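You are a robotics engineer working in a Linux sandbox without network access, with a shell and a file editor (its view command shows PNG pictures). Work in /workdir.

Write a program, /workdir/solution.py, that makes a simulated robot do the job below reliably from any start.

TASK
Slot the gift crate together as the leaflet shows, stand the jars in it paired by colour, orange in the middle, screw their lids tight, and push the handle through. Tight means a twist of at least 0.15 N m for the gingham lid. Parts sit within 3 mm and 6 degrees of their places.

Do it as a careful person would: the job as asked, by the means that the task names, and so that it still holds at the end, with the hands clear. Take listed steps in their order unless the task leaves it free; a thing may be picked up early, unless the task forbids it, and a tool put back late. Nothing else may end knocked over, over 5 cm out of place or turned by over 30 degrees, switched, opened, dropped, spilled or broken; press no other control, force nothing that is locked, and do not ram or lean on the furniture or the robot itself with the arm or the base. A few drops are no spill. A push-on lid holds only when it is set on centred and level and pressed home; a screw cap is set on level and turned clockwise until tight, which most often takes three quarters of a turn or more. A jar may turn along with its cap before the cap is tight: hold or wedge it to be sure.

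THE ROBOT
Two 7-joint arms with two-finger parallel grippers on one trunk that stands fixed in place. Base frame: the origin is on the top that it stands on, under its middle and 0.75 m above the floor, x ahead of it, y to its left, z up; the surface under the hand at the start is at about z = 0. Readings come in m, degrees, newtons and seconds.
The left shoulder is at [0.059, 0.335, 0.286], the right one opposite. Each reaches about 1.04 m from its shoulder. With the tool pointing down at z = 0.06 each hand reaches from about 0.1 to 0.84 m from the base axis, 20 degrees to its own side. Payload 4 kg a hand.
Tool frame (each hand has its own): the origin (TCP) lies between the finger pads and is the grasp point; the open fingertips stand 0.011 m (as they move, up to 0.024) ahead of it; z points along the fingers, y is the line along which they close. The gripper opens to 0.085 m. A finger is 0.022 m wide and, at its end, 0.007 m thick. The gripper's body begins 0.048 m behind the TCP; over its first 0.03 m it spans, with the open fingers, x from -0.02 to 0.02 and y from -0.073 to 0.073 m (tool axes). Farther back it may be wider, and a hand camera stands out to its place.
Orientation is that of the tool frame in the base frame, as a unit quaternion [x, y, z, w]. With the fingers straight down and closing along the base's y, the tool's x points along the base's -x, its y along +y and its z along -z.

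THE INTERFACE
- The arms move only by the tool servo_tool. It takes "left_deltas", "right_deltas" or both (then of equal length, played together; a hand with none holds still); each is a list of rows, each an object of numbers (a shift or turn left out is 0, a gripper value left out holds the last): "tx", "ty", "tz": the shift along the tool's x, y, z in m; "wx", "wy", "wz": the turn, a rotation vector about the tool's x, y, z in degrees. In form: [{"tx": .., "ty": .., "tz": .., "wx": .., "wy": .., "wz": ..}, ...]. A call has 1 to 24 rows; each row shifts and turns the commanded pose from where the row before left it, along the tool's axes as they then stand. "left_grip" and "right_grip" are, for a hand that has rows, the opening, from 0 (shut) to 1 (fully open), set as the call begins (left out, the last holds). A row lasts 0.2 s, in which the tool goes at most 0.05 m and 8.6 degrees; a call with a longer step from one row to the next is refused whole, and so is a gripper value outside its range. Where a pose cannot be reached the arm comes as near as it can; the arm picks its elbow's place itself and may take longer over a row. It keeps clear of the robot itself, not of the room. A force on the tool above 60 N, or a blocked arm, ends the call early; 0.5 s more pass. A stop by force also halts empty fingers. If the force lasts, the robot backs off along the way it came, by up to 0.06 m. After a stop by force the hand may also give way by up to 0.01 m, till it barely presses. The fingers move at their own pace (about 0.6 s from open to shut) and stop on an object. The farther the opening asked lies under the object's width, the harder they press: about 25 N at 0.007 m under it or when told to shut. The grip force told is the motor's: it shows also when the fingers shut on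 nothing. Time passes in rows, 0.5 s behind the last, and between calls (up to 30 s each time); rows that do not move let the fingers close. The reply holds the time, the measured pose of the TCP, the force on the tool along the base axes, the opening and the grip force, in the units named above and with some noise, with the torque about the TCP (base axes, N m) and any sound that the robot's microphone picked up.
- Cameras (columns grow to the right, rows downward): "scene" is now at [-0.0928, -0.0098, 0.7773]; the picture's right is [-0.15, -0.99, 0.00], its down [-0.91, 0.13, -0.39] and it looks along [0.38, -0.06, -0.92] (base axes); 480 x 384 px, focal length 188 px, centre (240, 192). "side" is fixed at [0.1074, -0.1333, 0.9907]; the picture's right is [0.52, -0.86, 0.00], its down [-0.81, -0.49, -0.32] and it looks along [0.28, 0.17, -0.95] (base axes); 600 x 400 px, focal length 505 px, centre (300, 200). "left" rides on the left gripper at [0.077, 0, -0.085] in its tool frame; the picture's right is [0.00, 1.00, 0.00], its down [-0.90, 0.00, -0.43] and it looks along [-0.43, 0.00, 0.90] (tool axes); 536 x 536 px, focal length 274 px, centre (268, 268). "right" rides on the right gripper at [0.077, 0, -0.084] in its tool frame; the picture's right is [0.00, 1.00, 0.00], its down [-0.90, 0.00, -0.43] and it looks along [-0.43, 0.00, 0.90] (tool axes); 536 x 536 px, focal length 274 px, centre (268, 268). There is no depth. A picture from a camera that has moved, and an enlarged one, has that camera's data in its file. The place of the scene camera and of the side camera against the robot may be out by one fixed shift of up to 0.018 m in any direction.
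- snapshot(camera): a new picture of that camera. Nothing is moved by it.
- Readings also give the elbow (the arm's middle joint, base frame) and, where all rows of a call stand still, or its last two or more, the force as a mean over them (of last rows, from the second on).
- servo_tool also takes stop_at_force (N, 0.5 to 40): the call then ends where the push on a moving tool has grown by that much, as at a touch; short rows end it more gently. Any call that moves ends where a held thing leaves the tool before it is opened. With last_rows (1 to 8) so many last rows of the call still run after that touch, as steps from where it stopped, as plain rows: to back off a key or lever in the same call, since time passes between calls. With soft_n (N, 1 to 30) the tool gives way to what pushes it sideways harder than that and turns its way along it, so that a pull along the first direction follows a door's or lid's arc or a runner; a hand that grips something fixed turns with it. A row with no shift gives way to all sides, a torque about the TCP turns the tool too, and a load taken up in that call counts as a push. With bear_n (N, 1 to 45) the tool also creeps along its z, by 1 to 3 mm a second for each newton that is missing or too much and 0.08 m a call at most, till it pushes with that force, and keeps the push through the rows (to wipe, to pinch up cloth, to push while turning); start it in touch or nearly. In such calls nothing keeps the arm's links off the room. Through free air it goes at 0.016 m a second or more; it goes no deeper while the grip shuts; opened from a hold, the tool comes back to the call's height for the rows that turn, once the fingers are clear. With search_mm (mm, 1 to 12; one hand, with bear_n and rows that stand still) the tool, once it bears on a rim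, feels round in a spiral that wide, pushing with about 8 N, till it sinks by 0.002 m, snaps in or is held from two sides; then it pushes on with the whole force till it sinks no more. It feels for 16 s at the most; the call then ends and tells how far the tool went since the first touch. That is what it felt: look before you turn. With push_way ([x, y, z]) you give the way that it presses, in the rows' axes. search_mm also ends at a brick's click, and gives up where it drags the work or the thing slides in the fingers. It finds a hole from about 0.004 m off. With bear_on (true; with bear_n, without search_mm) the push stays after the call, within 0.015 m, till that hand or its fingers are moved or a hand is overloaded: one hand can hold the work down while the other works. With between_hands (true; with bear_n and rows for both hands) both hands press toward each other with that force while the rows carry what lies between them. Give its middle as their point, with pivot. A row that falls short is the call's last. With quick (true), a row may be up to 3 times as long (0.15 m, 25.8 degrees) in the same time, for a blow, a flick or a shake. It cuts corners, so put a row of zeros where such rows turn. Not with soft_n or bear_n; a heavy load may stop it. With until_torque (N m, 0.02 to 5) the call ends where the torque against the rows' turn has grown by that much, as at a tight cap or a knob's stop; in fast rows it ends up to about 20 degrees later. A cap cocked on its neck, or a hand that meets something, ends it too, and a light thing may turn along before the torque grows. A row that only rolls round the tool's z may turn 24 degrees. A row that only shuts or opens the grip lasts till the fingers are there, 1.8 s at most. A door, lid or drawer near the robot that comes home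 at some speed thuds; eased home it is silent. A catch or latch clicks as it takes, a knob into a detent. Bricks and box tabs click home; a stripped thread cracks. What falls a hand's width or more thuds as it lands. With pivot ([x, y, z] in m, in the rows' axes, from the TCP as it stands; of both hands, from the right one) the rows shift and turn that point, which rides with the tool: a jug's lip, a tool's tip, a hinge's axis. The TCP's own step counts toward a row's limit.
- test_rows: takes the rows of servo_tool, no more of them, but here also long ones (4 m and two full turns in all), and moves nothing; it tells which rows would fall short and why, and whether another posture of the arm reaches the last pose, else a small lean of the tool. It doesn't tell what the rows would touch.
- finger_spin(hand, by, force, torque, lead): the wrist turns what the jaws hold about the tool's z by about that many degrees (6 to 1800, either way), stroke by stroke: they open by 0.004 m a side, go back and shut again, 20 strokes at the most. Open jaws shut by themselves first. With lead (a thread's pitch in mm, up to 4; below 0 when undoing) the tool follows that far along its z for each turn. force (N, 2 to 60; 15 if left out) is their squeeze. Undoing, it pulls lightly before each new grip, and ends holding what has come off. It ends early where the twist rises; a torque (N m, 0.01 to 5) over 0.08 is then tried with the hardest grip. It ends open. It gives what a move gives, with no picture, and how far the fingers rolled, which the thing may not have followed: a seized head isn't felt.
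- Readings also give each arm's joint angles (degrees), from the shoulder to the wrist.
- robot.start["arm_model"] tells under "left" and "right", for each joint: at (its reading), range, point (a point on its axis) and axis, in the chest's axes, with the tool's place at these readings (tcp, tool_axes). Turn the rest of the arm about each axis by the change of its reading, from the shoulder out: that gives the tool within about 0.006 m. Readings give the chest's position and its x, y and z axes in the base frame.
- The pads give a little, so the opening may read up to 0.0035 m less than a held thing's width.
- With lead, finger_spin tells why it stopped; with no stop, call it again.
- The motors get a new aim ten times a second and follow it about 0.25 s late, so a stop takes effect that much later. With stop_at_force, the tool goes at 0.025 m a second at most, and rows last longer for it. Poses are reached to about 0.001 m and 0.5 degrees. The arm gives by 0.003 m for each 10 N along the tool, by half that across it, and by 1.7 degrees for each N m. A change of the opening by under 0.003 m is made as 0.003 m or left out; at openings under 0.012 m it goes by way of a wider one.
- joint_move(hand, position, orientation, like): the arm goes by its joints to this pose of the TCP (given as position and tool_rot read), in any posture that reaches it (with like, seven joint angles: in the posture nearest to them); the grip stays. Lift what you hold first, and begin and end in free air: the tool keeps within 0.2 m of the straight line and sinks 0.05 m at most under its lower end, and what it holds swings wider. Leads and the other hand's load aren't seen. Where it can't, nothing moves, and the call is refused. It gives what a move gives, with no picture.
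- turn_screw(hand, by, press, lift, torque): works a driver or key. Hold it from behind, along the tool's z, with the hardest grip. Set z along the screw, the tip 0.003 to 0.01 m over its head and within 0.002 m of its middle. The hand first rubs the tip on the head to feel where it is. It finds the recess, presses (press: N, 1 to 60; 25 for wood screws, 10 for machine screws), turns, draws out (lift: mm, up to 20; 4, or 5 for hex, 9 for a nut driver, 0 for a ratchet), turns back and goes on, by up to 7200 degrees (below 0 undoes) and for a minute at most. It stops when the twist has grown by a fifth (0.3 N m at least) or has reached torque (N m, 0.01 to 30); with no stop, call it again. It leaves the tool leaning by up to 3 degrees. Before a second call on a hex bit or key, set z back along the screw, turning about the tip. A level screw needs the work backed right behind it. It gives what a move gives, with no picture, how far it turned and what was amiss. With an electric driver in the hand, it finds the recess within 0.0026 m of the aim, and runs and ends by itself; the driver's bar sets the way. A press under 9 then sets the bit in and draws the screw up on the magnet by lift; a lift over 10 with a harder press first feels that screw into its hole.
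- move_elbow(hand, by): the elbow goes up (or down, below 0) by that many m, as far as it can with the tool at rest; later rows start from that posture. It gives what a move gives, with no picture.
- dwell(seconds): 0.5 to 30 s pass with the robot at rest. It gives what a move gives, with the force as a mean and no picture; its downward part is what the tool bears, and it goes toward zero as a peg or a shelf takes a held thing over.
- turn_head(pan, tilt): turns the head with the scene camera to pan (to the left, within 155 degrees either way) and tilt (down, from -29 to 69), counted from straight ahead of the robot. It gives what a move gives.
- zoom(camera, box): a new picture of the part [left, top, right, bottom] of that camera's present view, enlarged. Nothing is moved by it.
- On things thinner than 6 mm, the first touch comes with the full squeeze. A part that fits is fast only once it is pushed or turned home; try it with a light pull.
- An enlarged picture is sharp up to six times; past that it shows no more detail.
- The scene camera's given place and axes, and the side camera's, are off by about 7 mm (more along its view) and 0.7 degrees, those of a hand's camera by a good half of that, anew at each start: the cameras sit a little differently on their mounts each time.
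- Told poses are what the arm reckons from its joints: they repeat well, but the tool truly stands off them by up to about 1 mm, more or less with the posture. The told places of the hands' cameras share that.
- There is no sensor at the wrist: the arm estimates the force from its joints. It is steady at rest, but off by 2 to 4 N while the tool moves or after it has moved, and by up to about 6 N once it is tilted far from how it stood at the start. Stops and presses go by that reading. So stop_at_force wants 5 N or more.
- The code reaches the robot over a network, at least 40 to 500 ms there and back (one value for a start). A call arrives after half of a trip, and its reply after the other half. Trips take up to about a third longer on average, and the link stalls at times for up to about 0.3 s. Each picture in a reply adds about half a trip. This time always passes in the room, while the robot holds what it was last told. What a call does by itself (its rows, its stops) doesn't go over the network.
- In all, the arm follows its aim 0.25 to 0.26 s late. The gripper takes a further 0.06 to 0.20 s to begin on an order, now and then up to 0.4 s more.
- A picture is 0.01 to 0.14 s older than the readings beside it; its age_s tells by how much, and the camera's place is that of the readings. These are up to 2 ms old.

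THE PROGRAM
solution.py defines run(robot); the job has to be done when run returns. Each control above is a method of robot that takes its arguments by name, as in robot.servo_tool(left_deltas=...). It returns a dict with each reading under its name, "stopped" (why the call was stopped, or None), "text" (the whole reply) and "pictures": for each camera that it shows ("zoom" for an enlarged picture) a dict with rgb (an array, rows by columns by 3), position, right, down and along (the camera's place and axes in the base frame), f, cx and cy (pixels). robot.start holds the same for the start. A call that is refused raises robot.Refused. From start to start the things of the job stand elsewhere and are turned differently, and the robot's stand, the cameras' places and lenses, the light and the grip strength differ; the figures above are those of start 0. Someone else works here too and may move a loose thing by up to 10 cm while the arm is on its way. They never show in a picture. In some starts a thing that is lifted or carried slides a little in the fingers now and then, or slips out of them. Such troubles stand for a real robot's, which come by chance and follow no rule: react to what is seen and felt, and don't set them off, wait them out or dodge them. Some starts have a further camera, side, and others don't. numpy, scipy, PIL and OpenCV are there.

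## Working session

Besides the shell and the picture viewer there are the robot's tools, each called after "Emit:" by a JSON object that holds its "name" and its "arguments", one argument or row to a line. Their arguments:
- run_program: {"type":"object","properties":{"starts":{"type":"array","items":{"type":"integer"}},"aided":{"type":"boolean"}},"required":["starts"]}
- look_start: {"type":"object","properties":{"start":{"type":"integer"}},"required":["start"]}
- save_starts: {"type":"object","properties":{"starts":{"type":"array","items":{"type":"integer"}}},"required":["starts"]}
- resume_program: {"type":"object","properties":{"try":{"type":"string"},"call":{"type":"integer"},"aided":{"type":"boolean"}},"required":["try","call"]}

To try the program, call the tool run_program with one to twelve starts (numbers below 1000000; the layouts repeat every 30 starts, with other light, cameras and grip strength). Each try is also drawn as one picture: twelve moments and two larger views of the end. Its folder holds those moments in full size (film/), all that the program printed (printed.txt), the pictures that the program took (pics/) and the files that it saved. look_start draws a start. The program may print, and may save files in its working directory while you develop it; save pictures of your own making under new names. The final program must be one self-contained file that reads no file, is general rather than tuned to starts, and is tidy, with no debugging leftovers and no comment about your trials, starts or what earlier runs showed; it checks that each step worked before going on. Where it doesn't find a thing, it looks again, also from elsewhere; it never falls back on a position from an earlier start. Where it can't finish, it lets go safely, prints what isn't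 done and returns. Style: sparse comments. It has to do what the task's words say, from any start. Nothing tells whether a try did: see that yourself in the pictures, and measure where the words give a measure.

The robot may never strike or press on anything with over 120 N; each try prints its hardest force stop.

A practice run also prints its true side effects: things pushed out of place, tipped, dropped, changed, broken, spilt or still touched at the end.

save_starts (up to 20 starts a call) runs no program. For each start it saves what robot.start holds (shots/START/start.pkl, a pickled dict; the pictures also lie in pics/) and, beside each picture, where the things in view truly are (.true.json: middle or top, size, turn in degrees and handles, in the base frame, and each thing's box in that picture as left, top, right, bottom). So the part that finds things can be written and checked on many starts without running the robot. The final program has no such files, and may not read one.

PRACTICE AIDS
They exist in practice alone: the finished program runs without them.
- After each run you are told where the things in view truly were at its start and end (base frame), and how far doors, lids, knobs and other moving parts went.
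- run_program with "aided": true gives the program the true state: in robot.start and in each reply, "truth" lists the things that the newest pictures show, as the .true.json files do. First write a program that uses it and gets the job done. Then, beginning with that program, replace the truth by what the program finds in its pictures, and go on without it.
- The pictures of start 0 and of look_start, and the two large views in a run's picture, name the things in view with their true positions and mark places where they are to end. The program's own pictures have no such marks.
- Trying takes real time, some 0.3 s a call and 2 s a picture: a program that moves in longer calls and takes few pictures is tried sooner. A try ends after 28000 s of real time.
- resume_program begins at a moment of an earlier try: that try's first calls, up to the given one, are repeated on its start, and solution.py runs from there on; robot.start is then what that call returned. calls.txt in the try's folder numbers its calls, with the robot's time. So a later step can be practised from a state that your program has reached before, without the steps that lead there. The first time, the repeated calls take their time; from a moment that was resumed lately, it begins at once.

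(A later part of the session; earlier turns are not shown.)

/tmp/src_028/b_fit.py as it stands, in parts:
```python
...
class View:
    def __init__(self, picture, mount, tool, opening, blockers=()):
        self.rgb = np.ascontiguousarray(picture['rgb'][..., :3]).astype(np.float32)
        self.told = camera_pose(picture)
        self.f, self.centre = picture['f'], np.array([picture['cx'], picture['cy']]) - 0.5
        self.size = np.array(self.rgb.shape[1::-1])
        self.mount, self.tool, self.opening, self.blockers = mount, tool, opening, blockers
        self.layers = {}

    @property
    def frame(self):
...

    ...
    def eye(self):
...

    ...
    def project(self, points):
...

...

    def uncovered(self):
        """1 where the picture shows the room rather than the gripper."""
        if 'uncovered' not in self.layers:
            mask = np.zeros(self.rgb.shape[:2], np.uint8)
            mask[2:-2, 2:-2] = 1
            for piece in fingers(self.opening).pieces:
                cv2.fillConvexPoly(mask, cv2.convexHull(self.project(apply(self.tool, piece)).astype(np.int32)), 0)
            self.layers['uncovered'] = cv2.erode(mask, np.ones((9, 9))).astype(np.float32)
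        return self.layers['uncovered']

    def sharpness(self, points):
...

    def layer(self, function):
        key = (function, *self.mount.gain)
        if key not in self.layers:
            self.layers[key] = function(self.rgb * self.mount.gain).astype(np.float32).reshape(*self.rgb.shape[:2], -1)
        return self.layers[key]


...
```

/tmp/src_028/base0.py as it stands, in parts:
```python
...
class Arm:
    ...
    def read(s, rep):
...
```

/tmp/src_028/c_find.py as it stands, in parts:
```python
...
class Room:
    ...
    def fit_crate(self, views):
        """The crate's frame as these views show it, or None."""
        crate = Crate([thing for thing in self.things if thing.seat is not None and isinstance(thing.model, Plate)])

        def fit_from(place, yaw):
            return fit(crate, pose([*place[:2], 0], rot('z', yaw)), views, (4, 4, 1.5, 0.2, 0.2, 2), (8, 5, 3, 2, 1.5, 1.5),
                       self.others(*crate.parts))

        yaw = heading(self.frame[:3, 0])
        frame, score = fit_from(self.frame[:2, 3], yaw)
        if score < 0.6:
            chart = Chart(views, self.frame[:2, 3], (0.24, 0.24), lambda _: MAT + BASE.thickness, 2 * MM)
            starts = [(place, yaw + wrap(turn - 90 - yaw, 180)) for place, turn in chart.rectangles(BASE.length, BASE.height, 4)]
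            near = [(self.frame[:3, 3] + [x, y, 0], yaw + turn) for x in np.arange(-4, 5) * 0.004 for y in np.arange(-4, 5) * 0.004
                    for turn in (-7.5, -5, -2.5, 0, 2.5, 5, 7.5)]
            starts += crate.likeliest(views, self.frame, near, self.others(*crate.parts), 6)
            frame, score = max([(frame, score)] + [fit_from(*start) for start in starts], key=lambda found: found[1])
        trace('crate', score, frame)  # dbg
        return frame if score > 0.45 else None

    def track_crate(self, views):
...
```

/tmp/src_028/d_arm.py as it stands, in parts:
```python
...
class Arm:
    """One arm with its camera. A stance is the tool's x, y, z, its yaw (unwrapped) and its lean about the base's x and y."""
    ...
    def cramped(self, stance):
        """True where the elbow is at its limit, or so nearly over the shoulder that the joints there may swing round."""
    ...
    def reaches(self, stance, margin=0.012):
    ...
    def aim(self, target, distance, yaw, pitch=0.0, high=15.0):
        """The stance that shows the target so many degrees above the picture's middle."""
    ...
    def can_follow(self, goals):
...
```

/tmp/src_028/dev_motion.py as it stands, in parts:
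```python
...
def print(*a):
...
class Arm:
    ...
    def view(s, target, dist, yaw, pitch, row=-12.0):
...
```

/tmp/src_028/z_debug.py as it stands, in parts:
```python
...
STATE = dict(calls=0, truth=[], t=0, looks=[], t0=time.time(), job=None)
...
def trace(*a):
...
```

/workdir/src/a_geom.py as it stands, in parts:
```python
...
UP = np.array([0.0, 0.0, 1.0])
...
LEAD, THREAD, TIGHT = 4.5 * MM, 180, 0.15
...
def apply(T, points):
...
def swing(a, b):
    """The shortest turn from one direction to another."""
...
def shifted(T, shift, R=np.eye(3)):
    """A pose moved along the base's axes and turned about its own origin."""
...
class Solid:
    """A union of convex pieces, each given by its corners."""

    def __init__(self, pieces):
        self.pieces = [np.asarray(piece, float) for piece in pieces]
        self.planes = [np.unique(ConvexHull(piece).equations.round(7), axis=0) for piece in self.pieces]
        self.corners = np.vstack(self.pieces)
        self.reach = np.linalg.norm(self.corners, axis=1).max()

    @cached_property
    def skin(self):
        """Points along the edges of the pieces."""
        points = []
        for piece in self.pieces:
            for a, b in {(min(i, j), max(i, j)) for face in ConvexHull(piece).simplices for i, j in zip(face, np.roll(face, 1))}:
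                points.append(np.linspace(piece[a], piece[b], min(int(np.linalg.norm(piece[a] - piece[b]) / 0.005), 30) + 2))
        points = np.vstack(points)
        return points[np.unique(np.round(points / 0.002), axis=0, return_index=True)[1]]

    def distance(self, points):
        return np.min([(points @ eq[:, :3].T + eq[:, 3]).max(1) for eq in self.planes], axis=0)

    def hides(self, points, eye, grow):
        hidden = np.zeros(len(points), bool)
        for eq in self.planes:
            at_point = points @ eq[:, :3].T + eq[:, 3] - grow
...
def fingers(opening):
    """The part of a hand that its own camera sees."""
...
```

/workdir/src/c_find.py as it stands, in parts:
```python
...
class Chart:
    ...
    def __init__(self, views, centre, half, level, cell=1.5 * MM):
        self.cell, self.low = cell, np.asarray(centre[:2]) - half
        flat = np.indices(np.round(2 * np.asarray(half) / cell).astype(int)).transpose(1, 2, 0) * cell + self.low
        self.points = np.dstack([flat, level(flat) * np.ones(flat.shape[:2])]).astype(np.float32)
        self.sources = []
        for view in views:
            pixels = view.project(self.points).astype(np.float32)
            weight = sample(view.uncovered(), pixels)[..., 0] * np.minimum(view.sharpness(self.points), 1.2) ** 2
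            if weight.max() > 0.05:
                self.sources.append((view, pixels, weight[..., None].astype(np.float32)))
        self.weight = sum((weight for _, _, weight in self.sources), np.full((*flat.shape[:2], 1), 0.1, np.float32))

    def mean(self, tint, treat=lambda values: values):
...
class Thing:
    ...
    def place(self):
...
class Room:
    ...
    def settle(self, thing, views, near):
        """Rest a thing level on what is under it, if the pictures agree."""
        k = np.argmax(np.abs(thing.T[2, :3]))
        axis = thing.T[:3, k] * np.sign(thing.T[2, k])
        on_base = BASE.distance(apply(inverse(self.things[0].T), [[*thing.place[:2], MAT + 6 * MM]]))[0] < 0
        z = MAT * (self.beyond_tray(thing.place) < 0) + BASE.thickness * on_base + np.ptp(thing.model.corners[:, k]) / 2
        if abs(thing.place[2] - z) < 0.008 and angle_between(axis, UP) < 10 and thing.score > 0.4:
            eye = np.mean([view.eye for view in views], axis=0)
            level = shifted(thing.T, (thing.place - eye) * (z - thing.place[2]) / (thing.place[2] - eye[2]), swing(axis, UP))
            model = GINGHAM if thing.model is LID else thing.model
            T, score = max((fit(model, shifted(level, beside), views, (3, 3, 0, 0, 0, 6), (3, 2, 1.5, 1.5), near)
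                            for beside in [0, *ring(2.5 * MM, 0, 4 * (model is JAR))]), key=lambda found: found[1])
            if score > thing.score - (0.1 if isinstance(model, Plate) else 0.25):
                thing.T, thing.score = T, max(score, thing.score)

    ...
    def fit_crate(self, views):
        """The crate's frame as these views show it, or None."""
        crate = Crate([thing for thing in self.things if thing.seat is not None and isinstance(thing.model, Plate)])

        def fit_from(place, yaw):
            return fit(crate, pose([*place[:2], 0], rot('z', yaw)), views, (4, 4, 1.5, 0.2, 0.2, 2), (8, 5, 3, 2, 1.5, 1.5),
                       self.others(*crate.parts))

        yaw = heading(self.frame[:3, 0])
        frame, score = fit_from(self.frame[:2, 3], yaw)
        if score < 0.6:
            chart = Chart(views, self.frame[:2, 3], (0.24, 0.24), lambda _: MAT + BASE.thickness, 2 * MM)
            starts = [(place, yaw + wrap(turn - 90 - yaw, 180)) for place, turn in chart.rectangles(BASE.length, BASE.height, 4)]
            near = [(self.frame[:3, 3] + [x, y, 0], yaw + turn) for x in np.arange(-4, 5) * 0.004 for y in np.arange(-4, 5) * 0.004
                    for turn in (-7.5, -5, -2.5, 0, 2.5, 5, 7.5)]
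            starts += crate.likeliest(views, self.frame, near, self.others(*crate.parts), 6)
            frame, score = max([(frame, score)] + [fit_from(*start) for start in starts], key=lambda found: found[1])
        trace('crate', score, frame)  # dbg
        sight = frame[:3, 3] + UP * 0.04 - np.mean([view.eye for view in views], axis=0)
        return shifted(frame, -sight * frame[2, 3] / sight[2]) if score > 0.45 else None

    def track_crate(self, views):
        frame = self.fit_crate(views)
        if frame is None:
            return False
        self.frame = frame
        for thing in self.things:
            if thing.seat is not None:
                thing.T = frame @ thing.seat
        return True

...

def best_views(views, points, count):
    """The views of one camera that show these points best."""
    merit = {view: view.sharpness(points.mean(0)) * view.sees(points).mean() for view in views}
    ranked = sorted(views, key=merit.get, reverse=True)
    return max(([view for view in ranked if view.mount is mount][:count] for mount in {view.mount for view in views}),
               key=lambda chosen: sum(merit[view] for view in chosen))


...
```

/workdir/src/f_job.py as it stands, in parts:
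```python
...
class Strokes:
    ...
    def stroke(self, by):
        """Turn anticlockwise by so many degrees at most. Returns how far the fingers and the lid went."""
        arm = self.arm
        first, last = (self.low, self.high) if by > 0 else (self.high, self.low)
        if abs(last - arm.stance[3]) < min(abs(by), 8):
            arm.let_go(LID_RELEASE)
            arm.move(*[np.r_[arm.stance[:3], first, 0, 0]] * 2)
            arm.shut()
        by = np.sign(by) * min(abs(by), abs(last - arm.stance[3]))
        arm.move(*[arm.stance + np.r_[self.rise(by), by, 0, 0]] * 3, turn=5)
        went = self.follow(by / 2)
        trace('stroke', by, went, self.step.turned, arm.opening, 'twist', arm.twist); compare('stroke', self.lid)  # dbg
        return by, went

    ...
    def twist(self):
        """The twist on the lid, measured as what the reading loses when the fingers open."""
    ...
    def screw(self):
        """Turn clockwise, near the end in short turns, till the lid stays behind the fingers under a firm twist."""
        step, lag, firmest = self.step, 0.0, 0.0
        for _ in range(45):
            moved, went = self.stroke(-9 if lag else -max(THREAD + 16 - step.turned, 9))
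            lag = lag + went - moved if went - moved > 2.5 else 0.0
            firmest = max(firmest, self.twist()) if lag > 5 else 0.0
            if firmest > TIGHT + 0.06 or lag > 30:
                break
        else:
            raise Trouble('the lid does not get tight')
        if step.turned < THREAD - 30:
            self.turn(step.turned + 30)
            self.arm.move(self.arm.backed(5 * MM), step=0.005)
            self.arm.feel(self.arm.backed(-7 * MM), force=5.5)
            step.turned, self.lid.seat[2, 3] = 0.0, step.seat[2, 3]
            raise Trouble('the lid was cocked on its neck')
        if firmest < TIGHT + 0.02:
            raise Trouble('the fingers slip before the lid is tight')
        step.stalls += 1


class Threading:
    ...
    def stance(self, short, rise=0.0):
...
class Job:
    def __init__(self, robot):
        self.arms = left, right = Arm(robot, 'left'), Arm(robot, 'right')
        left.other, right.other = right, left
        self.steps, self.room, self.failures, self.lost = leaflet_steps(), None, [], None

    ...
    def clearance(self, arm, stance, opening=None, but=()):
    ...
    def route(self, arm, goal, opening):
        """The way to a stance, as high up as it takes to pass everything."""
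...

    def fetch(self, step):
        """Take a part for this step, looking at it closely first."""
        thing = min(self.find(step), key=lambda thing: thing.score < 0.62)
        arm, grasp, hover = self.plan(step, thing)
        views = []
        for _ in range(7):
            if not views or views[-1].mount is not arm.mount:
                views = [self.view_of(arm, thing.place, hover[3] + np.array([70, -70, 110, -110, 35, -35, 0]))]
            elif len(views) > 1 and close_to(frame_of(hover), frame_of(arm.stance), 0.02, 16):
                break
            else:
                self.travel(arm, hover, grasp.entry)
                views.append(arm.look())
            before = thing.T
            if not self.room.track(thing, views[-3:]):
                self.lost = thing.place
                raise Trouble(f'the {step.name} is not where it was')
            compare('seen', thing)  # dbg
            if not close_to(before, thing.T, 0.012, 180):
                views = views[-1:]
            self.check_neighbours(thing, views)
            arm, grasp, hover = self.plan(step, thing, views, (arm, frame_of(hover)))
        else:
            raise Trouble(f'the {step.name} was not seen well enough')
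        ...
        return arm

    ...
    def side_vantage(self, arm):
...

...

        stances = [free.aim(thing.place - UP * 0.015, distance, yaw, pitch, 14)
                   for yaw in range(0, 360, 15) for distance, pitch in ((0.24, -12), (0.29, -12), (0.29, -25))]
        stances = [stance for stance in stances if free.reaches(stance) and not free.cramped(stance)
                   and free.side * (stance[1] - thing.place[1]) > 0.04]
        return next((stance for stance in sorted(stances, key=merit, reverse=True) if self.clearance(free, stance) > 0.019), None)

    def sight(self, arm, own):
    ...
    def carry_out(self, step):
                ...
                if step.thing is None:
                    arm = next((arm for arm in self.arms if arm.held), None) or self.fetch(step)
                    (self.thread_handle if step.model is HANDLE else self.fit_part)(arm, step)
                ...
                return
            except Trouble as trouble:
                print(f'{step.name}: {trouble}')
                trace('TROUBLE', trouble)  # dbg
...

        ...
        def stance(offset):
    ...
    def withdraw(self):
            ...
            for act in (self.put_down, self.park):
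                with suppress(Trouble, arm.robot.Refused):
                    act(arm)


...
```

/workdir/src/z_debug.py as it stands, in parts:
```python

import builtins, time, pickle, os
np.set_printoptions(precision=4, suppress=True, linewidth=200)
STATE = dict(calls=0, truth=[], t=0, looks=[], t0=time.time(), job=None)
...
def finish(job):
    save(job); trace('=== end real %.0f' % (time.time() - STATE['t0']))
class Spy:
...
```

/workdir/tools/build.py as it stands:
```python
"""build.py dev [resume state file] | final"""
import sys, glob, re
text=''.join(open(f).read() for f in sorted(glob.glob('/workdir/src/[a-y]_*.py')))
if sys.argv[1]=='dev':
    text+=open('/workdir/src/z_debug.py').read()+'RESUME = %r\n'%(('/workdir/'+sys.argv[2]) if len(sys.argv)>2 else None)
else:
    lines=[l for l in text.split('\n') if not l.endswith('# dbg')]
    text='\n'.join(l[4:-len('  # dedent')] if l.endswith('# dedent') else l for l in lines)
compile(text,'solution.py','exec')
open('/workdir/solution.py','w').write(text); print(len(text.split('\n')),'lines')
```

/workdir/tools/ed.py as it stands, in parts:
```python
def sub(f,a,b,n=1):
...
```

```bash
cd /workdir; cat > tools/e1.py <<'E'
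from ed import sub
sub('c_find.py', """        sight = frame[:3, 3] + UP * 0.04 - np.mean([view.eye for view in views], axis=0)
        return shifted(frame, -sight * frame[2, 3] / sight[2]) if score > 0.45 else None
""", """        return frame if score > 0.45 else None
""")
sub('c_find.py', """        self.frame = frame
        for thing in self.things:
            if thing.seat is not None:
                thing.T = frame @ thing.seat
""", """        self.frame = lowered(frame, 0.0, views)
        for thing in self.things:
            if thing.seat is not None:
                thing.T = self.frame @ thing.seat
""")
sub('c_find.py', """            eye = np.mean([view.eye for view in views], axis=0)
            level = shifted(thing.T, (thing.place - eye) * (z - thing.place[2]) / (thing.place[2] - eye[2]), swing(axis, UP))
""", """            level = shifted(lowered(thing.T, z, views), 0, swing(axis, UP))
""")
sub('c_find.py', """def best_views(views, points, count):""", '''def lowered(T, z, views):
    """A pose moved along the line of sight to a known height."""
    sight = T[:3, 3] - np.mean([view.eye for view in views], axis=0)
    return shifted(T, sight * (z - T[2, 3]) / sight[2])


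def best_views(views, points, count):''')
sub('f_job.py', """        stances = [free.aim(thing.place - UP * 0.015, distance, yaw, pitch, 14)
                   for yaw in range(0, 360, 15) for distance, pitch in ((0.24, -12), (0.29, -12), (0.29, -25))]
        stances = [stance for stance in stances if free.reaches(stance) and not free.cramped(stance)
                   and free.side * (stance[1] - thing.place[1]) > 0.04]
        return next((stance for stance in sorted(stances, key=merit, reverse=True) if self.clearance(free, stance) > 0.019), None)
""", """        stances = [free.aim(thing.place - UP * 0.015, distance, free.side * yaw, pitch, 6)
                   for yaw in range(210, 271, 15) for distance, pitch in ((0.28, -37), (0.28, -45), (0.33, -41))]
        return next((stance for stance in sorted(stances, key=merit, reverse=True) if free.reaches(stance) and not free.cramped(stance)
                     and self.clearance(free, stance) > 0.019 and free.can_follow(self.route(free, stance, None))), None)
""")
E
python3 - <<'E'
import sys; sys.path.insert(0,'tools'); exec(open('tools/e1.py').read())
E
python3 tools/build.py dev; sed -i '1a S.Arm.can_follow=lambda *a: True' tools/t2.py; python3 tools/t2.py; cat tools/ed.py
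```

```text
2198 lines
runs/028_start13 97 left end [0.341 0.084 0.131] [   0.39   -0.08    0.27 -255.     39.6    10.61] 0.86 0.1s
runs/028_start7 64 left end [ 0.339 -0.085  0.131] [   0.34   -0.22    0.23 -270.     45.      0.  ] 0.92 0.1s
runs/028_start7 89 left end [0.34  0.083 0.132] [   0.39   -0.08    0.27 -255.     39.6    10.61] 0.86 0.1s
runs/028_start7 113 left side [0.283 0.001 0.121] [   0.43   -0.09    0.26 -210.     20.5    35.51] 0.77 0.1s
runs/028_start7 137 left side [ 0.395 -0.001  0.12 ] [   0.52   -0.07    0.22 -210.     22.5    38.97] 0.80 0.1s
runs/028_start7 162 left long divider [ 0.341 -0.     0.118] [   0.34   -0.17    0.25 -270.     41.      0.  ] 0.51 0.1s
runs/028_start7 187 left short divider [ 0.339 -0.029  0.116] [   0.37   -0.15    0.23 -255.     35.74    9.58] 0.83 0.1s
runs/028_start7 212 right short divider [0.339 0.027 0.117] [  0.37   0.14   0.24 255.   -35.74   9.58] 0.83 0.1s
runs/028_start7 219 right short divider [0.34  0.028 0.116] [  0.37   0.14   0.23 255.   -35.74   9.58] 0.83 0.1s
runs/028_start7 247 right jar [0.367 0.044 0.143] [  0.49   0.11   0.24 210.   -22.5   38.97] 0.89 0.1s
runs/028_start7 269 right jar [0.312 0.044 0.142] [  0.43   0.11   0.24 210.   -22.5   38.97] 0.65 0.1s
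runs/028_start14 64 left end [ 0.24  -0.083  0.131] [   0.28   -0.22    0.23 -255.     43.47   11.65] 0.89 0.1s
runs/028_start14 88 left end [0.241 0.085 0.131] [   0.31   -0.03    0.23 -240.     38.97   22.5 ] 0.80 0.1s
runs/028_start14 113 left side [0.183 0.001 0.119] [   0.33   -0.09    0.25 -210.     20.5    35.51] 0.77 0.1s
runs/028_start14 137 left side [0.297 0.    0.121] [   0.4    -0.06    0.24 -210.     18.5    32.04] 0.74 0.1s
runs/028_start14 163 left long divider [0.241 0.    0.118] [   0.36   -0.07    0.22 -210.     22.5    38.97] 0.39 0.1s
runs/028_start14 189 right short divider [ 0.24  -0.028  0.117] [  0.28   0.14   0.25 255.   -39.6   10.61] 0.86 0.1s
runs/028_start14 214 left short divider [0.241 0.029 0.117] [   0.29   -0.14    0.25 -255.     39.6    10.61] 0.86 0.1s
runs/028_start14 239 right jar [0.268 0.045 0.141] [  0.39   0.11   0.24 210.   -22.5   38.97] 0.89 0.1s
runs/028_start14 261 right jar [0.213 0.046 0.141] [  0.33   0.12   0.24 210.   -22.5   38.97] 0.65 0.1s
runs/028_start14 287 right jar [0.269 0.002 0.141] [  0.34   0.12   0.24 240.   -38.97  22.5 ] 0.80 0.1s
def sub(f,a,b,n=1):
    f='/workdir/src/'+f
    s=open(f).read(); assert s.count(a)>=1,(f,a); assert n==0 or s.count(a)==1,('many',f,a); open(f,'w').write(s.replace(a,b))
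```

```bash
cd /workdir; cat > tools/e1.py <<'E'
from ed import sub
sub('f_job.py', """    def fetch(self, step):""", """    def fetch(self, step, attempt):""")
sub('f_job.py', "hover[3] + np.array([70, -70, 110, -110, 35, -35, 0]))]", "hover[3] + np.r_[np.roll([70, -70, 110, -110, 35, -35], -attempt), 0])]")
sub('f_job.py', "or self.fetch(step)", "or self.fetch(step, attempt)")
sub('f_job.py', "            except Trouble as trouble:\n                print(f'{step.name}: {trouble}')", "            except (Trouble, self.robot.Refused) as trouble:\n                print(f'{step.name}: {trouble}')")
sub('f_job.py', "        self.arms = left, right = Arm(robot, 'left'), Arm(robot, 'right')\n", "        self.robot = robot\n        self.arms = left, right = Arm(robot, 'left'), Arm(robot, 'right')\n")
sub('f_job.py', "suppress(Trouble, arm.robot.Refused)", "suppress(Trouble, self.robot.Refused)")
E
python3 - <<'E'
import sys; sys.path.insert(0,'tools'); exec(open('tools/e1.py').read())
E
python3 tools/build.py dev
```

```text
2199 lines
```

Emit:
{"name": "run_program", "arguments": {
  "starts": [0,13,2,3,5,6,8,9,10,11],
  "aided": true
}}

```text
start 0: the simulator could not run this start; take another

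start 13: the simulator could not run this start; take another

start 2: the simulator could not run this start; take another

start 3: the simulator could not run this start; take another

start 5: the simulator could not run this start; take another

start 6: the simulator could not run this start; take another

start 8: the simulator could not run this start; take another

start 9: the simulator could not run this start; take another

start 10: the program ran to its end; ended at 1703 s after 913 calls; force stops 0; side effects: none; picture: runs/030_start10/film.png
truly, at the start (base frame, m): crate end middle [0.348, 0.22, 0.072], turned -90.0 degrees; crate side middle [0.515, 0.27, 0.028], turned -90.0 degrees; short divider middle [0.455, 0.07, 0.024], turned -90.0 degrees; crate end middle [0.292, 0.22, 0.072], turned -90.0 degrees; crate side middle [0.463, 0.27, 0.028], turned -90.0 degrees; short divider middle [0.455, -0.07, 0.024], turned -90.0 degrees; long divider middle [0.381, 0.276, 0.024], turned -86.0 degrees; little cherry jam jar middle [0.506, -0.143, 0.035], turned 24.0 degrees; little cherry jam jar middle [0.437, -0.25, 0.035], turned -90.0 degrees; little apricot jam jar middle [0.535, -0.24, 0.035], turned 90.0 degrees; little apricot jam jar middle [0.437, -0.33, 0.035], turned -90.0 degrees; little grape jam jar middle [0.513, -0.33, 0.035], turned -90.0 degrees; little grape jam jar middle [0.437, -0.17, 0.035], turned -90.0 degrees; crate handle middle [0.515, 0.0, 0.023], turned 0.0 degrees; gingham lid middle [0.361, -0.17, 0.015], turned -90.0 degrees; gingham lid middle [0.189, -0.181, 0.006], turned -18.0 degrees
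truly, at the end (base frame, m): crate end middle [0.345, 0.087, 0.073], turned 177.0 degrees; crate side middle [0.397, 0.0, 0.04], turned -93.0 degrees; short divider middle [0.34, -0.024, 0.036], turned -4.0 degrees; crate end middle [0.336, -0.081, 0.073], turned -3.0 degrees; crate side middle [0.284, 0.007, 0.04], turned -93.0 degrees; short divider middle [0.342, 0.032, 0.036], turned -3.0 degrees; long divider middle [0.341, 0.004, 0.036], turned -92.0 degrees; little cherry jam jar middle [0.314, 0.062, 0.047], turned 87.0 degrees; little cherry jam jar middle [0.372, 0.058, 0.047], turned -92.0 degrees; little apricot jam jar middle [0.368, 0.004, 0.047], turned 180.0 degrees; little apricot jam jar middle [0.313, 0.006, 0.047], turned 177.0 degrees; little grape jam jar middle [0.366, -0.054, 0.047], turned -3.0 degrees; little grape jam jar middle [0.308, -0.05, 0.047], turned -92.0 degrees; crate handle middle [0.341, 0.003, 0.12], turned -3.0 degrees; gingham lid middle [0.366, -0.054, 0.071], turned 87.0 degrees; gingham lid middle [0.368, 0.004, 0.071], turned -163.0 degrees
The crate is packed.

start 11: the simulator could not run this start; take another
```

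```bash
cd /workdir; ls -d runs/030*; for d in runs/030*; do echo $d; ls $d | head -5 | tr '\n' ' '; tail -n 2 $d/log.txt 2>/dev/null | cut -c1-200; done; free -g; df -h /workdir /tmp | cat; du -sh runs
```

```text
runs/030_start0
runs/030_start10
runs/030_start11
runs/030_start13
runs/030_start2
runs/030_start3
runs/030_start5
runs/030_start6
runs/030_start8
runs/030_start9
runs/030_start0
drift.txt log.txt pics printed.txt solution.py 16 29 calibrated left 0.9088 [0.3396 0.0005 0.0149] [-0.0018  0.0011 -0.0079]
39 68 calibrated right 0.9274 [0.3401 0.0007 0.0152] [ 0.003  -0.0018 -0.0056]
runs/030_start10
calls.txt drift.txt film film.png log.txt 912 1691 final 0.86 handle err [ 0.7 -0.7  0. ] true [0.341 0.003 0.12 ] yaw -93.1/-3.0 tilt 89.6/90
913 1703 === end real 2011
runs/030_start11
drift.txt log.txt pics printed.txt solution.py 16 31 calibrated left 0.8636 [0.3401 0.0007 0.015 ] [-0.0006  0.0033 -0.0028]
39 72 calibrated right 0.9015 [0.3389 0.0005 0.0147] [-0.0012  0.0055  0.003 ]
runs/030_start13
drift.txt log.txt pics printed.txt solution.py 16 29 calibrated left 0.8945 [ 0.3407 -0.0003  0.0151] [-0.0008 -0.0009  0.0047]
39 68 calibrated right 0.96 [ 0.3405 -0.001   0.0151] [-0.0013  0.0026  0.0026]
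runs/030_start2
drift.txt log.txt pics printed.txt solution.py 16 28 calibrated left 0.934 [0.3397 0.0006 0.0147] [ 0.0029 -0.0014 -0.0029]
39 66 calibrated right 0.927 [0.3398 0.0001 0.0146] [-0.0024  0.0009 -0.0118]
runs/030_start3
drift.txt log.txt pics printed.txt solution.py 16 29 calibrated left 0.8888 [ 0.3397 -0.0001  0.0147] [-0.0018 -0.001   0.007 ]
39 66 calibrated right 0.9273 [ 0.3398 -0.      0.0151] [-0.     -0.0015 -0.0029]
runs/030_start5
drift.txt log.txt pics printed.txt solution.py 16 29 calibrated left 0.9026 [ 0.3411 -0.0005  0.0149] [ 0.0003 -0.0005 -0.0056]
39 67 calibrated right 0.8935 [ 0.3405 -0.001   0.0153] [0.0012 0.0016 0.0044]
runs/030_start6
drift.txt log.txt pics printed.txt solution.py 16 30 calibrated left 0.8564 [ 0.3396 -0.0001  0.0149] [-0.0006 -0.001   0.0085]
39 69 calibrated right 0.9009 [0.3395 0.0004 0.0151] [ 0.0006 -0.0025 -0.0039]
runs/030_start8
drift.txt log.txt pics printed.txt solution.py 16 29 calibrated left 0.8525 [ 0.3402 -0.0003  0.0147] [-0.0037  0.0031 -0.0047]
39 67 calibrated right 0.8646 [ 0.3399 -0.0001  0.015 ] [-0.0008 -0.0019 -0.0101]
runs/030_start9
drift.txt log.txt pics printed.txt solution.py 16 29 calibrated left 0.8765 [ 0.3395 -0.0003  0.0147] [ 0.0013  0.0006 -0.0069]
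39 66 calibrated right 0.9035 [0.3398 0.0001 0.0151] [-0.0029 -0.0044 -0.0052]
               total        used        free      shared  buff/cache   available
Mem:               3           0           3           0           0           3
Swap:              0           0           0
Filesystem      Size  Used Avail Use% Mounted on
/dev/vda        252G  3.1G   79G   4% /
/dev/vda        252G  3.1G   79G   4% /
1.5G	runs
```

```bash
cd /workdir; dmesg 2>/dev/null | grep -i "oom\|killed" | tail -4 | cut -c1-220; cat runs/030_start0/printed.txt; cat tools/det.py | head -40; /usr/bin/time -v python3 tools/det.py runs/012_start30 2>&1 | grep -i "maximum res\|elapsed\|^=="
```

```text
import sys, time; sys.path.insert(0,'tools')
from dev import *
def setup(run):
    allv=[]; Ts=[]
    for hand in ('left','right'):
        views=load_views(run,hand); rough,q=find_base(views[1 if '012' in run else 5],(0.33,0),(0.25,0.22)); T,q=calibrate(views,rough); allv+=views; Ts.append(T)
        print(hand,(T[:3,3]*1000).round(1),round(q,2),views[0].mount.gain,end=' ')
    print()
    return allv,Room(allv,Ts[0])
NAME={'end':'crate end','side':'crate side','handle':'crate handle'}
if __name__=='__main__':
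  ims=[]
  for run in sys.argv[1:]:
    s=int(run.split('start')[1]); t0=time.time(); print('==',s)
    views,room=setup(run); tr=truth(s)
    print('tray',room.tray[:2,3],room.tray_half,round(heading(room.tray[:3,0]),1),'card',room.leaflet and (room.leaflet.model.corners[[0,3],:2].ravel(),round(heading(room.leaflet.T[:3,0]),1)))
    for model,n in ((END,2),(SIDE,2),(HANDLE,1),(LONG,1),(SHORT,2),(JAR,6),(LID,6)):
        t=time.time(); LOG.clear(); f=room.search(model,views,n); room.things+=f; out=[]
        for th in f:
            c=[x for x in tr if model.name in x['name']]; x=min(c,key=lambda x:np.linalg.norm(x['centre']-th.place)); d=np.linalg.norm(x['centre']-th.place)*1000
            per={'jar':90}.get(model.name,180)
            dy=wrap(heading(th.T[:3,0])-x['yaw'],per) if model not in (LID,HANDLE) else 0
            bad=(model is not LID and d>4) or (th.jam and th.jam not in x['name']) or abs(dy)>7
            out.append('%.2f'%th.score+(' t%.0f'%tl if 3<(tl:=angle_between(th.T[:3,2],UP)) and model is not HANDLE else '')+(' !!d%.1f y%.0f T%d %s'%(d,dy,x['tilt'],th.place.round(3)) if bad else ''))
        rej=[l for l in LOG if not any(Thing(model,l[5]).overlaps(th) for th in room.things)]
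        print(' ',model.name,'MISSING' if len(f)<n else '',' | '.join(out),'  best false',(lambda l:'%s %.2f'%(l[2],l[3]))(max(rej,key=lambda l:l[3])) if rej else None,'%.1fs'%(time.time()-t))
    ch=Chart(views,room.centre,room.half,lambda p:room.floor(p)+0.008); im=np.clip(ch.mean(lambda rgb: rgb),0,255).astype(np.uint8).copy()
    for th in room.things+room.fixtures[1:]:
        for p in th.model.pieces:
            u=((apply(th.T,p)[:,:2]-ch.low)/ch.cell)[:,::-1]; cv2.polylines(im,[cv2.convexHull(u.astype(np.int32))],True,(0,0,0),1)
    ims.append(im[::-1,::-1])
  mont(ims,'v/m%s.png'%sys.argv[1][-2:],3)
```

```bash
cd /workdir; for r in 030_start10 028_start14; do grep "===" runs/$r/log.txt | awk '{printf "%s/%s ", $2, $NF}'; echo; done; grep "sighted\|side vantage\|twist\|TROUBLE\|test\|lowered [-0-9]" runs/030_start10/log.txt | grep -v stroke | cut -c1-150; grep " crate 0" runs/030_start10/log.txt | awk '{print $1, $NF}' | awk 'NR==1||($2!=p){d=substr($2,2)-q; if(d>0.6||d<-0.6) printf "%s:%s ",$1,$2; q=substr($2,2)}'
```

```text
88/715 178/762 236/803 291/845 344/882 404/923 462/964 529/1013 567/1041 603/1066 658/1105 695/1130 734/1156 772/1183 914/1322 1050/1443 1157/1548 1263/1640 1393/1757 1518/1870 1674/1992 1703/2011 
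91/129 159/162 199/185 240/214 279/244 328/276 377/311 425/345 463/372 511/405 544/429 580/453 626/486 680/520 808/638 918/747 1019/837 1122/938 1246/1038 1377/1143 1474/1209 1504/1228 
66 147 side vantage [   0.3411   -0.2226    0.232  -270.       45.        0.    ]
69 155 sighted 0.89 end err [ 1.  -0.1 -0.2] true [ 0.34  -0.084  0.132] yaw 179.9/0.0 tilt 0.7/1
75 170 lowered 0 0 -9.726e-05
97 205 side vantage [   0.3858   -0.0841    0.2645 -255.       39.603    10.6116]
100 214 sighted 0.90 end err [-0.  -1.   0.7] true [0.341 0.084 0.13 ] yaw 0.2/180.0 tilt 0.3/0
106 229 lowered 0 0 0.0001878
127 260 side vantage [   0.4346   -0.0865    0.2552 -210.       20.5      35.507 ]
129 266 sighted 0.92 side err [ 0.8 -0.6  0. ] true [0.284 0.    0.121] yaw 89.8/-90.0 tilt 0.6/0
134 284 lowered 0 0 -0.0001222
155 314 side vantage [   0.5012   -0.0607    0.2383 -210.       18.5      32.0429]
157 320 sighted 0.89 side err [ 1.  -0.1 -0.1] true [0.396 0.    0.12 ] yaw 89.8/-90.0 tilt 0.3/0
162 336 lowered 0 0 -0.0002519
183 368 side vantage [   0.3412   -0.1733    0.2525 -270.       41.        0.    ]
186 376 sighted 0.87 long divider err [ 0.7  0.1 -0.4] true [0.341 0.    0.119] yaw 125.0/-55.0 tilt 0.1/1
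193 396 lowered 0 0 -0.0001321
214 431 side vantage [   0.3722   -0.1454    0.2339 -255.       35.7393    9.5763]
217 439 sighted 0.89 short divider err [ 1.4 -0.3 -0.5] true [ 0.34  -0.028  0.117] yaw 179.3/-1.0 tilt 0.2/1
223 454 lowered 0 0 3.995e-06
245 498 side vantage [  0.3727   0.1444   0.235  255.     -35.7393   9.5763]
248 505 sighted 0.84 short divider err [-0.1  0.2  0.5] true [0.341 0.027 0.116] yaw 179.7/0.0 tilt 0.2/1
254 521 lowered 0 0 0.0001706
278 562 lowered 0 0 0.0002071
300 599 lowered 0 0 0.0007632
321 628 side vantage [  0.401    0.1333   0.2127 255.     -43.4667  11.6469]
324 636 sighted 0.63 jar err [-0.2  0.6  0.4] true [ 0.368 -0.001  0.111] yaw 90.5/180.0 tilt 2.7/0
328 653 lowered 0 0 0.0002089
350 691 lowered 0 0 0.0003568
372 730 lowered 0 0 0.0003013
394 767 lowered 0 0 0.0003457
416 811 lowered 0 0 -0.0002038
468 898 twist 0.33
500 965 lowered 0 0 -0.0004327
544 1041 twist 0.65
568 1088 lowered 0 0 -0.000878
601 1147 twist 0.59
628 1199 lowered 0 0 -0.0003722
659 1255 twist 0.45
683 1303 lowered 0 0 -0.0003055
729 1375 twist 0.39
760 1429 lowered 0 0 0.004552
767 1439 lowered 0 0 -0.0006263
813 1510 twist 0.21
479:y-3.05 
```

```bash
cd /workdir; awk '$1>=416 && $1<=545' runs/030_start10/log.txt | grep -v "stroke lid" | cut -c1-140; awk '$1>=440 && $1<=482' runs/030_start10/drift.txt | cut -c1-120 | grep -v look
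```

```text
416 811   .. stopped in row 10 (right hand): the force on the tool changed by as much as was asked; the commanded  
416 811 lowered 0 0 -0.0002038
416 811 lowered lid [369.3  57.9  73.4] y104.93 tilt 0.1
420 815 crate 0.837 [340.8   0.6   0.3] y-0.16
420 815 placed 0.76 lid [369.9  58.3  73.5] y105.12 tilt 0.8
420 815 spans left ((88 121) (268 268))
420 815 spans right ((-258 -237) (-93 -78))
423 827 crate 0.7917 [341.2   0.5  -0.6] y-0.02
423 827 lid on 0.70 lid [370.2  57.8  71.9] y105.12 tilt 0.7
423 827 locate jar 0.8444
423 827 jar skew 0.7 threaded -0.9 jar err [ 1.1 -0.4 -0. ] true [0.369 0.058 0.047] yaw 0.7/-90.0 tilt 0.0/0
428 835 stroke -29 -29.5 27.83 0.0416 twist -0.01
433 843 stroke -29 -28 55.83 0.0413 twist 0.08
438 851 stroke -29 -29.5 85.33 0.0416 twist 0.03
443 859 stroke -29 -28 113.3 0.0413 twist 0.01
448 867 stroke -29 -29.5 142.8 0.0416 twist 0.14
453 875 stroke -29 -28 170.8 0.0416 twist -0.01
458 884 stroke -25.17 -24.58 195.4 0.0413 twist 0.13
463 891 stroke -9 -9 204.4 0.0413 twist 0.2
465 894 stroke -9 -4.5 208.9 0.0413 twist 0.21
467 896 stroke -9 -6 214.9 0.0413 twist 0.54
468 898 twist 0.33
471 902 stroke 27 30 184.9 0.0419 twist 0
476 910 stroke 5.917 5.959 179 0.0419 twist 0.02
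479 914 crate 0.7179 [341.4   2.2   0.6] y-3.05
479 914 lid on 0.73 lid [370.6  57.2  69.9] y-75.89 tilt 0.5
479 914 locate jar 0.8324
479 914 jar skew 1.6 threaded 177.9 jar err [ 0.9 -0.1  0.1] true [0.37  0.057 0.047] yaw -1.5/-91.0 tilt 0.2/0
479 914 === step 14 cherry lid real 1322
479 914 plan lid 45.07 (right [  0.2018  -0.3011   0.0265 -29.5904  13.3325  23.4786] 0.056)
484 930 seen lid [ 201.2 -301.1    5.5] y120.41 tilt 0.0
484 930 plan lid 45.07 (right [  0.2016  -0.3013   0.0265 -29.5915  13.3329  23.4784] 0.056)
488 941 seen lid [ 201.1 -300.7    5.5] y120.57 tilt 0.0
488 941 plan lid 45.07 (right [  0.2014  -0.3009   0.0265 -29.4343  13.2685  23.5148] 0.056)
492 949 grip lid 0.0424 0.042
496 958 held before lid [317.2  48.8 164.9] y42.01 tilt 0.4
496 958 held 0.81 lid [317.6  48.8 164.9] y42.06 tilt 0.2
496 958 crate 0.6883 [341.    3.9   2. ] y-2.78
498 960 held before lid [316.   49.2 108.5] y42.08 tilt 0.1
498 960 held 0.82 lid [316.   49.2 108.6] y42.09 tilt 0.2
498 960 crate 0.6801 [341.7   3.8   0.7] y-2.39
498 960 locate jar 0.8177
498 960 jar jar err [1.3 0.4 0.1] true [0.313 0.06  0.047] yaw 88.9/88.0 tilt 0.1/0
500 965   .. stopped in row 10 (right hand): the force on the tool changed by as much as was asked; the commanded  
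500 965 lowered 0 0 -0.0004327
500 965 lowered lid [313.7  60.9  73.2] y42.61 tilt 0.1
504 969 crate 0.7196 [340.9   3.6   1.5] y-2.87
504 969 placed 0.81 lid [314.2  61.1  73.4] y42.42 tilt 1.9
504 969 spans left ((50 92) (251 263))
504 969 spans right ((-109 -88))
507 980 crate 0.729 [341.    1.8   0.4] y-2.93
507 980 lid on 0.77 lid [314.2  60.2  72.7] y42.44 tilt 0.5
507 980 locate jar 0.8366
507 980 jar skew 1.1 threaded -0.3 jar err [ 1.2 -0.8  0. ] true [0.313 0.061 0.047] yaw 88.1/88.0 tilt 0.2/0
512 990 stroke -38 -38.5 37.11 0.0413 twist 0.08
517 998 stroke -38 -37 74.11 0.0416 twist 0.09
522 1008 stroke -38 -38.5 112.6 0.0416 twist 0.13
527 1016 stroke -38 -38.5 151.1 0.0416 twist -0.04
532 1025 stroke -38 -34 185.1 0.0416 twist 0.14
537 1032 stroke -9 -9 194.1 0.0416 twist 0.29
539 1034 stroke -9 -9 203.1 0.0416 twist 0.14
541 1037 stroke -9 -6 209.1 0.0416 twist 0.39
543 1039 stroke -9 -1.5 210.6 0.0413 twist 0.46
544 1041 twist 0.65
440 l - 5 0 [] [-0.9 -0.6 -0.6  0.2  0.   0.3] [ 29.  32. -17. 110.  14.  40.   6.]
441 l - 2 0 ['left_grip'] [-1.8 -1.3  0.1  0.   0.1  0.1] [ 29.  32. -17. 110.  14.  40.   6.]
442 l - 8 0 [] [-1.1 -0.8  0.3  0.1 -0.2  0.3] [ 23.  34. -26. 109.  21.  42.  29.]
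444 l - 2 0 ['left_grip'] [-0.3 -1.1 -0.1  0.1 -0.2  0.3] [ 23.  34. -26. 109.  21.  42.  29.]
445 l - 5 0 [] [-0.3 -0.8 -0.6  0.2 -0.1  0.1] [ 29.  32. -17. 110.  14.  40.   6.]
446 l - 2 0 ['left_grip'] [-1.4 -1.  -0.5  0.1 -0.2  0.4] [ 29.  32. -18. 110.  14.  40.   6.]
447 l - 8 0 [] [-1.3 -1.1 -0.6  0.2 -0.2  0.2] [ 23.  34. -25. 110.  21.  41.  29.]
449 l - 2 0 ['left_grip'] [-0.9 -0.9 -0.7  0.2 -0.2  0.2] [ 23.  34. -25. 110.  21.  41.  29.]
450 l - 5 0 [] [-0.5 -1.3 -0.7  0.2 -0.3  0. ] [ 29.  32. -17. 110.  14.  40.   6.]
451 l - 2 0 ['left_grip'] [-1.  -1.9  0.1  0.  -0.1  0.2] [ 29.  32. -17. 110.  14.  40.   6.]
452 l - 8 0 [] [-1.3 -1.4  0.2  0.2 -0.6  0.3] [ 23.  34. -26. 110.  20.  41.  29.]
454 l - 2 0 ['left_grip'] [-1.3 -1.3  0.2  0.2 -0.6  0.3] [ 23.  34. -26. 110.  20.  41.  29.]
455 l - 5 0 [] [-0.8 -0.6 -0.5  0.4 -0.1  0.1] [ 29.  32. -17. 110.  14.  40.   6.]
456 l - 2 0 ['left_grip'] [-1.6 -1.4  0.1  0.2 -0.2  0.3] [ 29.  32. -17. 110.  14.  40.   6.]
457 l - 8 0 [] [-1.9 -1.7  0.1  0.8 -0.3  0.3] [ 24.  33. -24. 110.  19.  41.  26.]
459 l - 2 0 ['left_grip'] [-1.4 -0.6 -1.   0.1 -0.2 -0.1] [ 24.  33. -24. 110.  20.  41.  26.]
460 l - 4 0 [] [-1.  -1.1 -0.9  0.2 -0.3  0. ] [ 29.  32. -17. 110.  14.  40.   6.]
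461 l - 2 0 ['left_grip'] [-1.9 -2.1  0.2  0.2 -0.1  0.5] [ 29.  32. -17. 110.  14.  40.   6.]
462 l - 4 0 [] [-2.2 -2.   0.2  0.4 -0.3  0.4] [ 27.  32. -20. 110.  16.  40.  13.]
464 l - 4 0 [] [-2.1 -2.4  1.1  1.  -0.3  0.1] [ 26.  33. -22. 110.  18.  41.  20.]
466 l - 4 0 [] [ 0.1 -1.6  1.5  1.4 -0.4 -0.1] [ 24.  33. -24. 110.  20.  41.  26.]
468 l - 2 0 ['left_grip'] [-1.  -0.6 -0.7  0.3 -0.1  0.2] [ 24.  34. -25. 110.  20.  41.  27.]
469 l - 2 0 ['left_grip'] [-0.5 -0.7 -0.3  0.6 -0.2  0.2] [ 24.  34. -25. 110.  20.  41.  27.]
470 l - 8 0 [] [-0.5 -1.  -0.4  0.2 -0.   0.2] [ 29.  32. -17. 110.  14.  40.   6.]
472 l - 2 0 ['left_grip'] [-1.  -0.6 -0.8  0.2 -0.   0.2] [ 29.  32. -17. 110.  14.  40.   6.]
473 l - 5 0 [] [-0.9 -0.8 -0.9  0.3  0.  -0. ] [ 24.  34. -25. 110.  21.  41.  28.]
474 l - 2 0 ['left_grip'] [-0.7 -0.9 -0.5  0.3 -0.2 -0. ] [ 24.  34. -25. 110.  21.  41.  29.]
475 l - 4 0 [] [ 0.1 -0.3 -0.7  0.2 -0.   0.3] [ 24.  33. -24. 110.  19.  41.  24.]
477 l - 2 0 ['left_grip'] [-1.2 -0.1 -0.6  0.2 -0.   0.2] [ 25.  33. -24. 110.  19.  41.  24.]
478 l - 5 45 [] [-0.8 -1.  -0.7  0.2 -0.   0.2] [ 23.  29. -26. 107.  16.  48.  27.]
480 l - 22 431 [] [-2.1  0.4 -1.2 -0.  -0.2  0.1] [-24.  16. -13.  84.   4.  80.  80.]
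```

View /workdir/runs/030_start10/film.png

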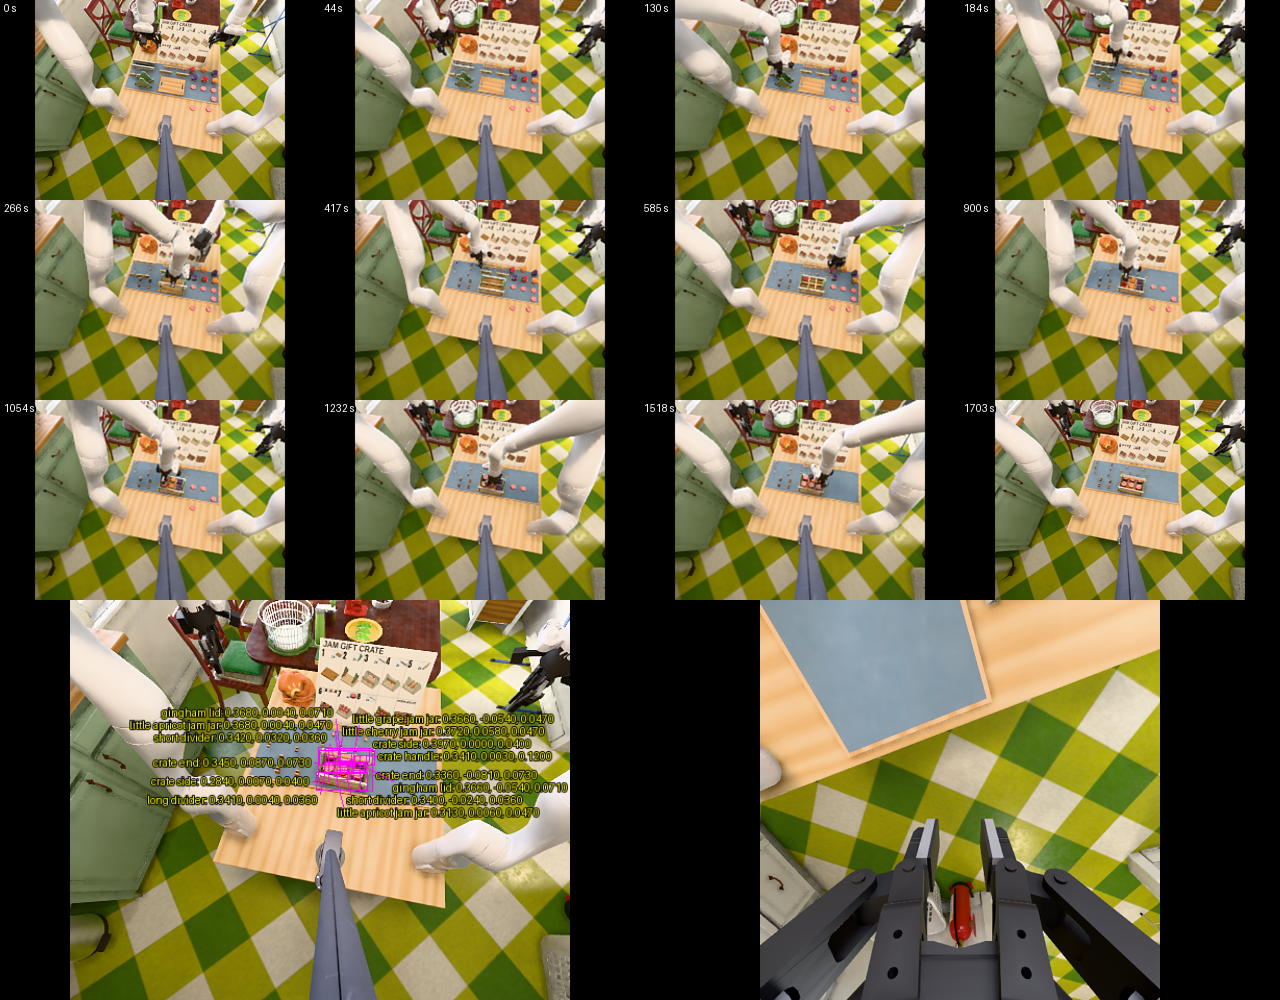

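```bash
cd /workdir; cat > tools/e1.py <<'E'
from ed import sub
sub('b_fit.py', "picture['rgb'][..., :3]).astype(np.float32)", "picture['rgb'][..., :3])")
sub('b_fit.py', "        self.layers = {}\n", "")
sub('b_fit.py', '''    def uncovered(self):
        """1 where the picture shows the room rather than the gripper."""
        if 'uncovered' not in self.layers:
            mask = np.zeros(self.rgb.shape[:2], np.uint8)
            mask[2:-2, 2:-2] = 1
            for piece in fingers(self.opening).pieces:
                cv2.fillConvexPoly(mask, cv2.convexHull(self.project(apply(self.tool, piece)).astype(np.int32)), 0)
            self.layers['uncovered'] = cv2.erode(mask, np.ones((9, 9))).astype(np.float32)
        return self.layers['uncovered']
''', '''    @cached_property
    def uncovered(self):
        """1 where the picture shows the room rather than the gripper."""
        mask = np.zeros(self.rgb.shape[:2], np.uint8)
        mask[2:-2, 2:-2] = 1
        for piece in fingers(self.opening).pieces:
            cv2.fillConvexPoly(mask, cv2.convexHull(self.project(apply(self.tool, piece)).astype(np.int32)), 0)
        return cv2.erode(mask, np.ones((9, 9)))
''')
sub('b_fit.py', '''    def layer(self, function):
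        key = (function, *self.mount.gain)
        if key not in self.layers:
            self.layers[key] = function(self.rgb * self.mount.gain).astype(np.float32).reshape(*self.rgb.shape[:2], -1)
        return self.layers[key]
''', '''    def layer(self, tint):
        return tinted(self, tint, *self.mount.gain)


@lru_cache(12)
def tinted(view, tint, *gain):
    return tint(view.rgb.astype(np.float32) * np.float32(gain)).astype(np.float32).reshape(*view.rgb.shape[:2], -1)
''')
sub('c_find.py', "view.uncovered()", "view.uncovered")
sub('f_job.py', '''till the lid stays behind the fingers under a firm twist."""''', '''till the twist is well over what counts as tight."""''')
sub('f_job.py', """            moved, went = self.stroke(-9 if lag else -max(THREAD + 16 - step.turned, 9))
            lag = lag + went - moved if went - moved > 2.5 else 0.0
            firmest = max(firmest, self.twist()) if lag > 5 else 0.0
            if firmest > TIGHT + 0.06 or lag > 30:
""", """            moved, went = self.stroke(-7 if lag else -max(THREAD + 19 - step.turned, 7))
            lag = lag + went - moved if went - moved > 2.5 else 0.0
            if lag > 4 or step.turned > THREAD + 22:
                firmest = max(firmest, self.twist())
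            if firmest > TIGHT + 0.08 or lag > 24:
""")
sub('f_job.py', "abs(last - arm.stance[3]) < min(abs(by), 8)", "abs(last - arm.stance[3]) < min(abs(by), 6)")
sub('z_debug.py', "import builtins, time, pickle, os\n", "import builtins, time, pickle, os, resource\ncv2.setNumThreads(1)\n")
sub('z_debug.py', "trace('=== end real %.0f' % (time.time() - STATE['t0']))", "trace('=== end real %.0f' % (time.time() - STATE['t0']), 'cpu %.0f' % time.process_time(), 'MB', resource.getrusage(resource.RUSAGE_SELF).ru_maxrss // 1024)")
E
python3 - <<'E'
import sys; sys.path.insert(0,'tools'); exec(open('tools/e1.py').read())
E
python3 tools/build.py dev; python3 tools/mem.py; grep -n "\.rgb\|layers\|uncovered" tools/dev.py tools/off.py | cut -c1-160
```

```text
2201 lines
import 98 MB peak 99 now 1s
22 views 126 MB peak 127 now 1s
room 198 MB peak 187 now 1s
end 2 210 MB peak 194 now 8s
side 2 302 MB peak 288 now 12s
handle 1 302 MB peak 218 now 17s
long divider 1 302 MB peak 218 now 20s
short divider 2 303 MB peak 210 now 23s
jar 6 303 MB peak 198 now 32s
lid 6 303 MB peak 189 now 37s
tools/dev.py:23:    im=cv2.resize(view.rgb.astype(np.uint8),None,fx=scale,fy=scale,interpolation=cv2.INTER_CUBIC)
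tools/off.py:37:    c=np.round(v.project(np.asarray(centre))).astype(int); im=cv2.copyMakeBorder(v.rgb.astype(np.uint8),300,300,300,300,0)
```

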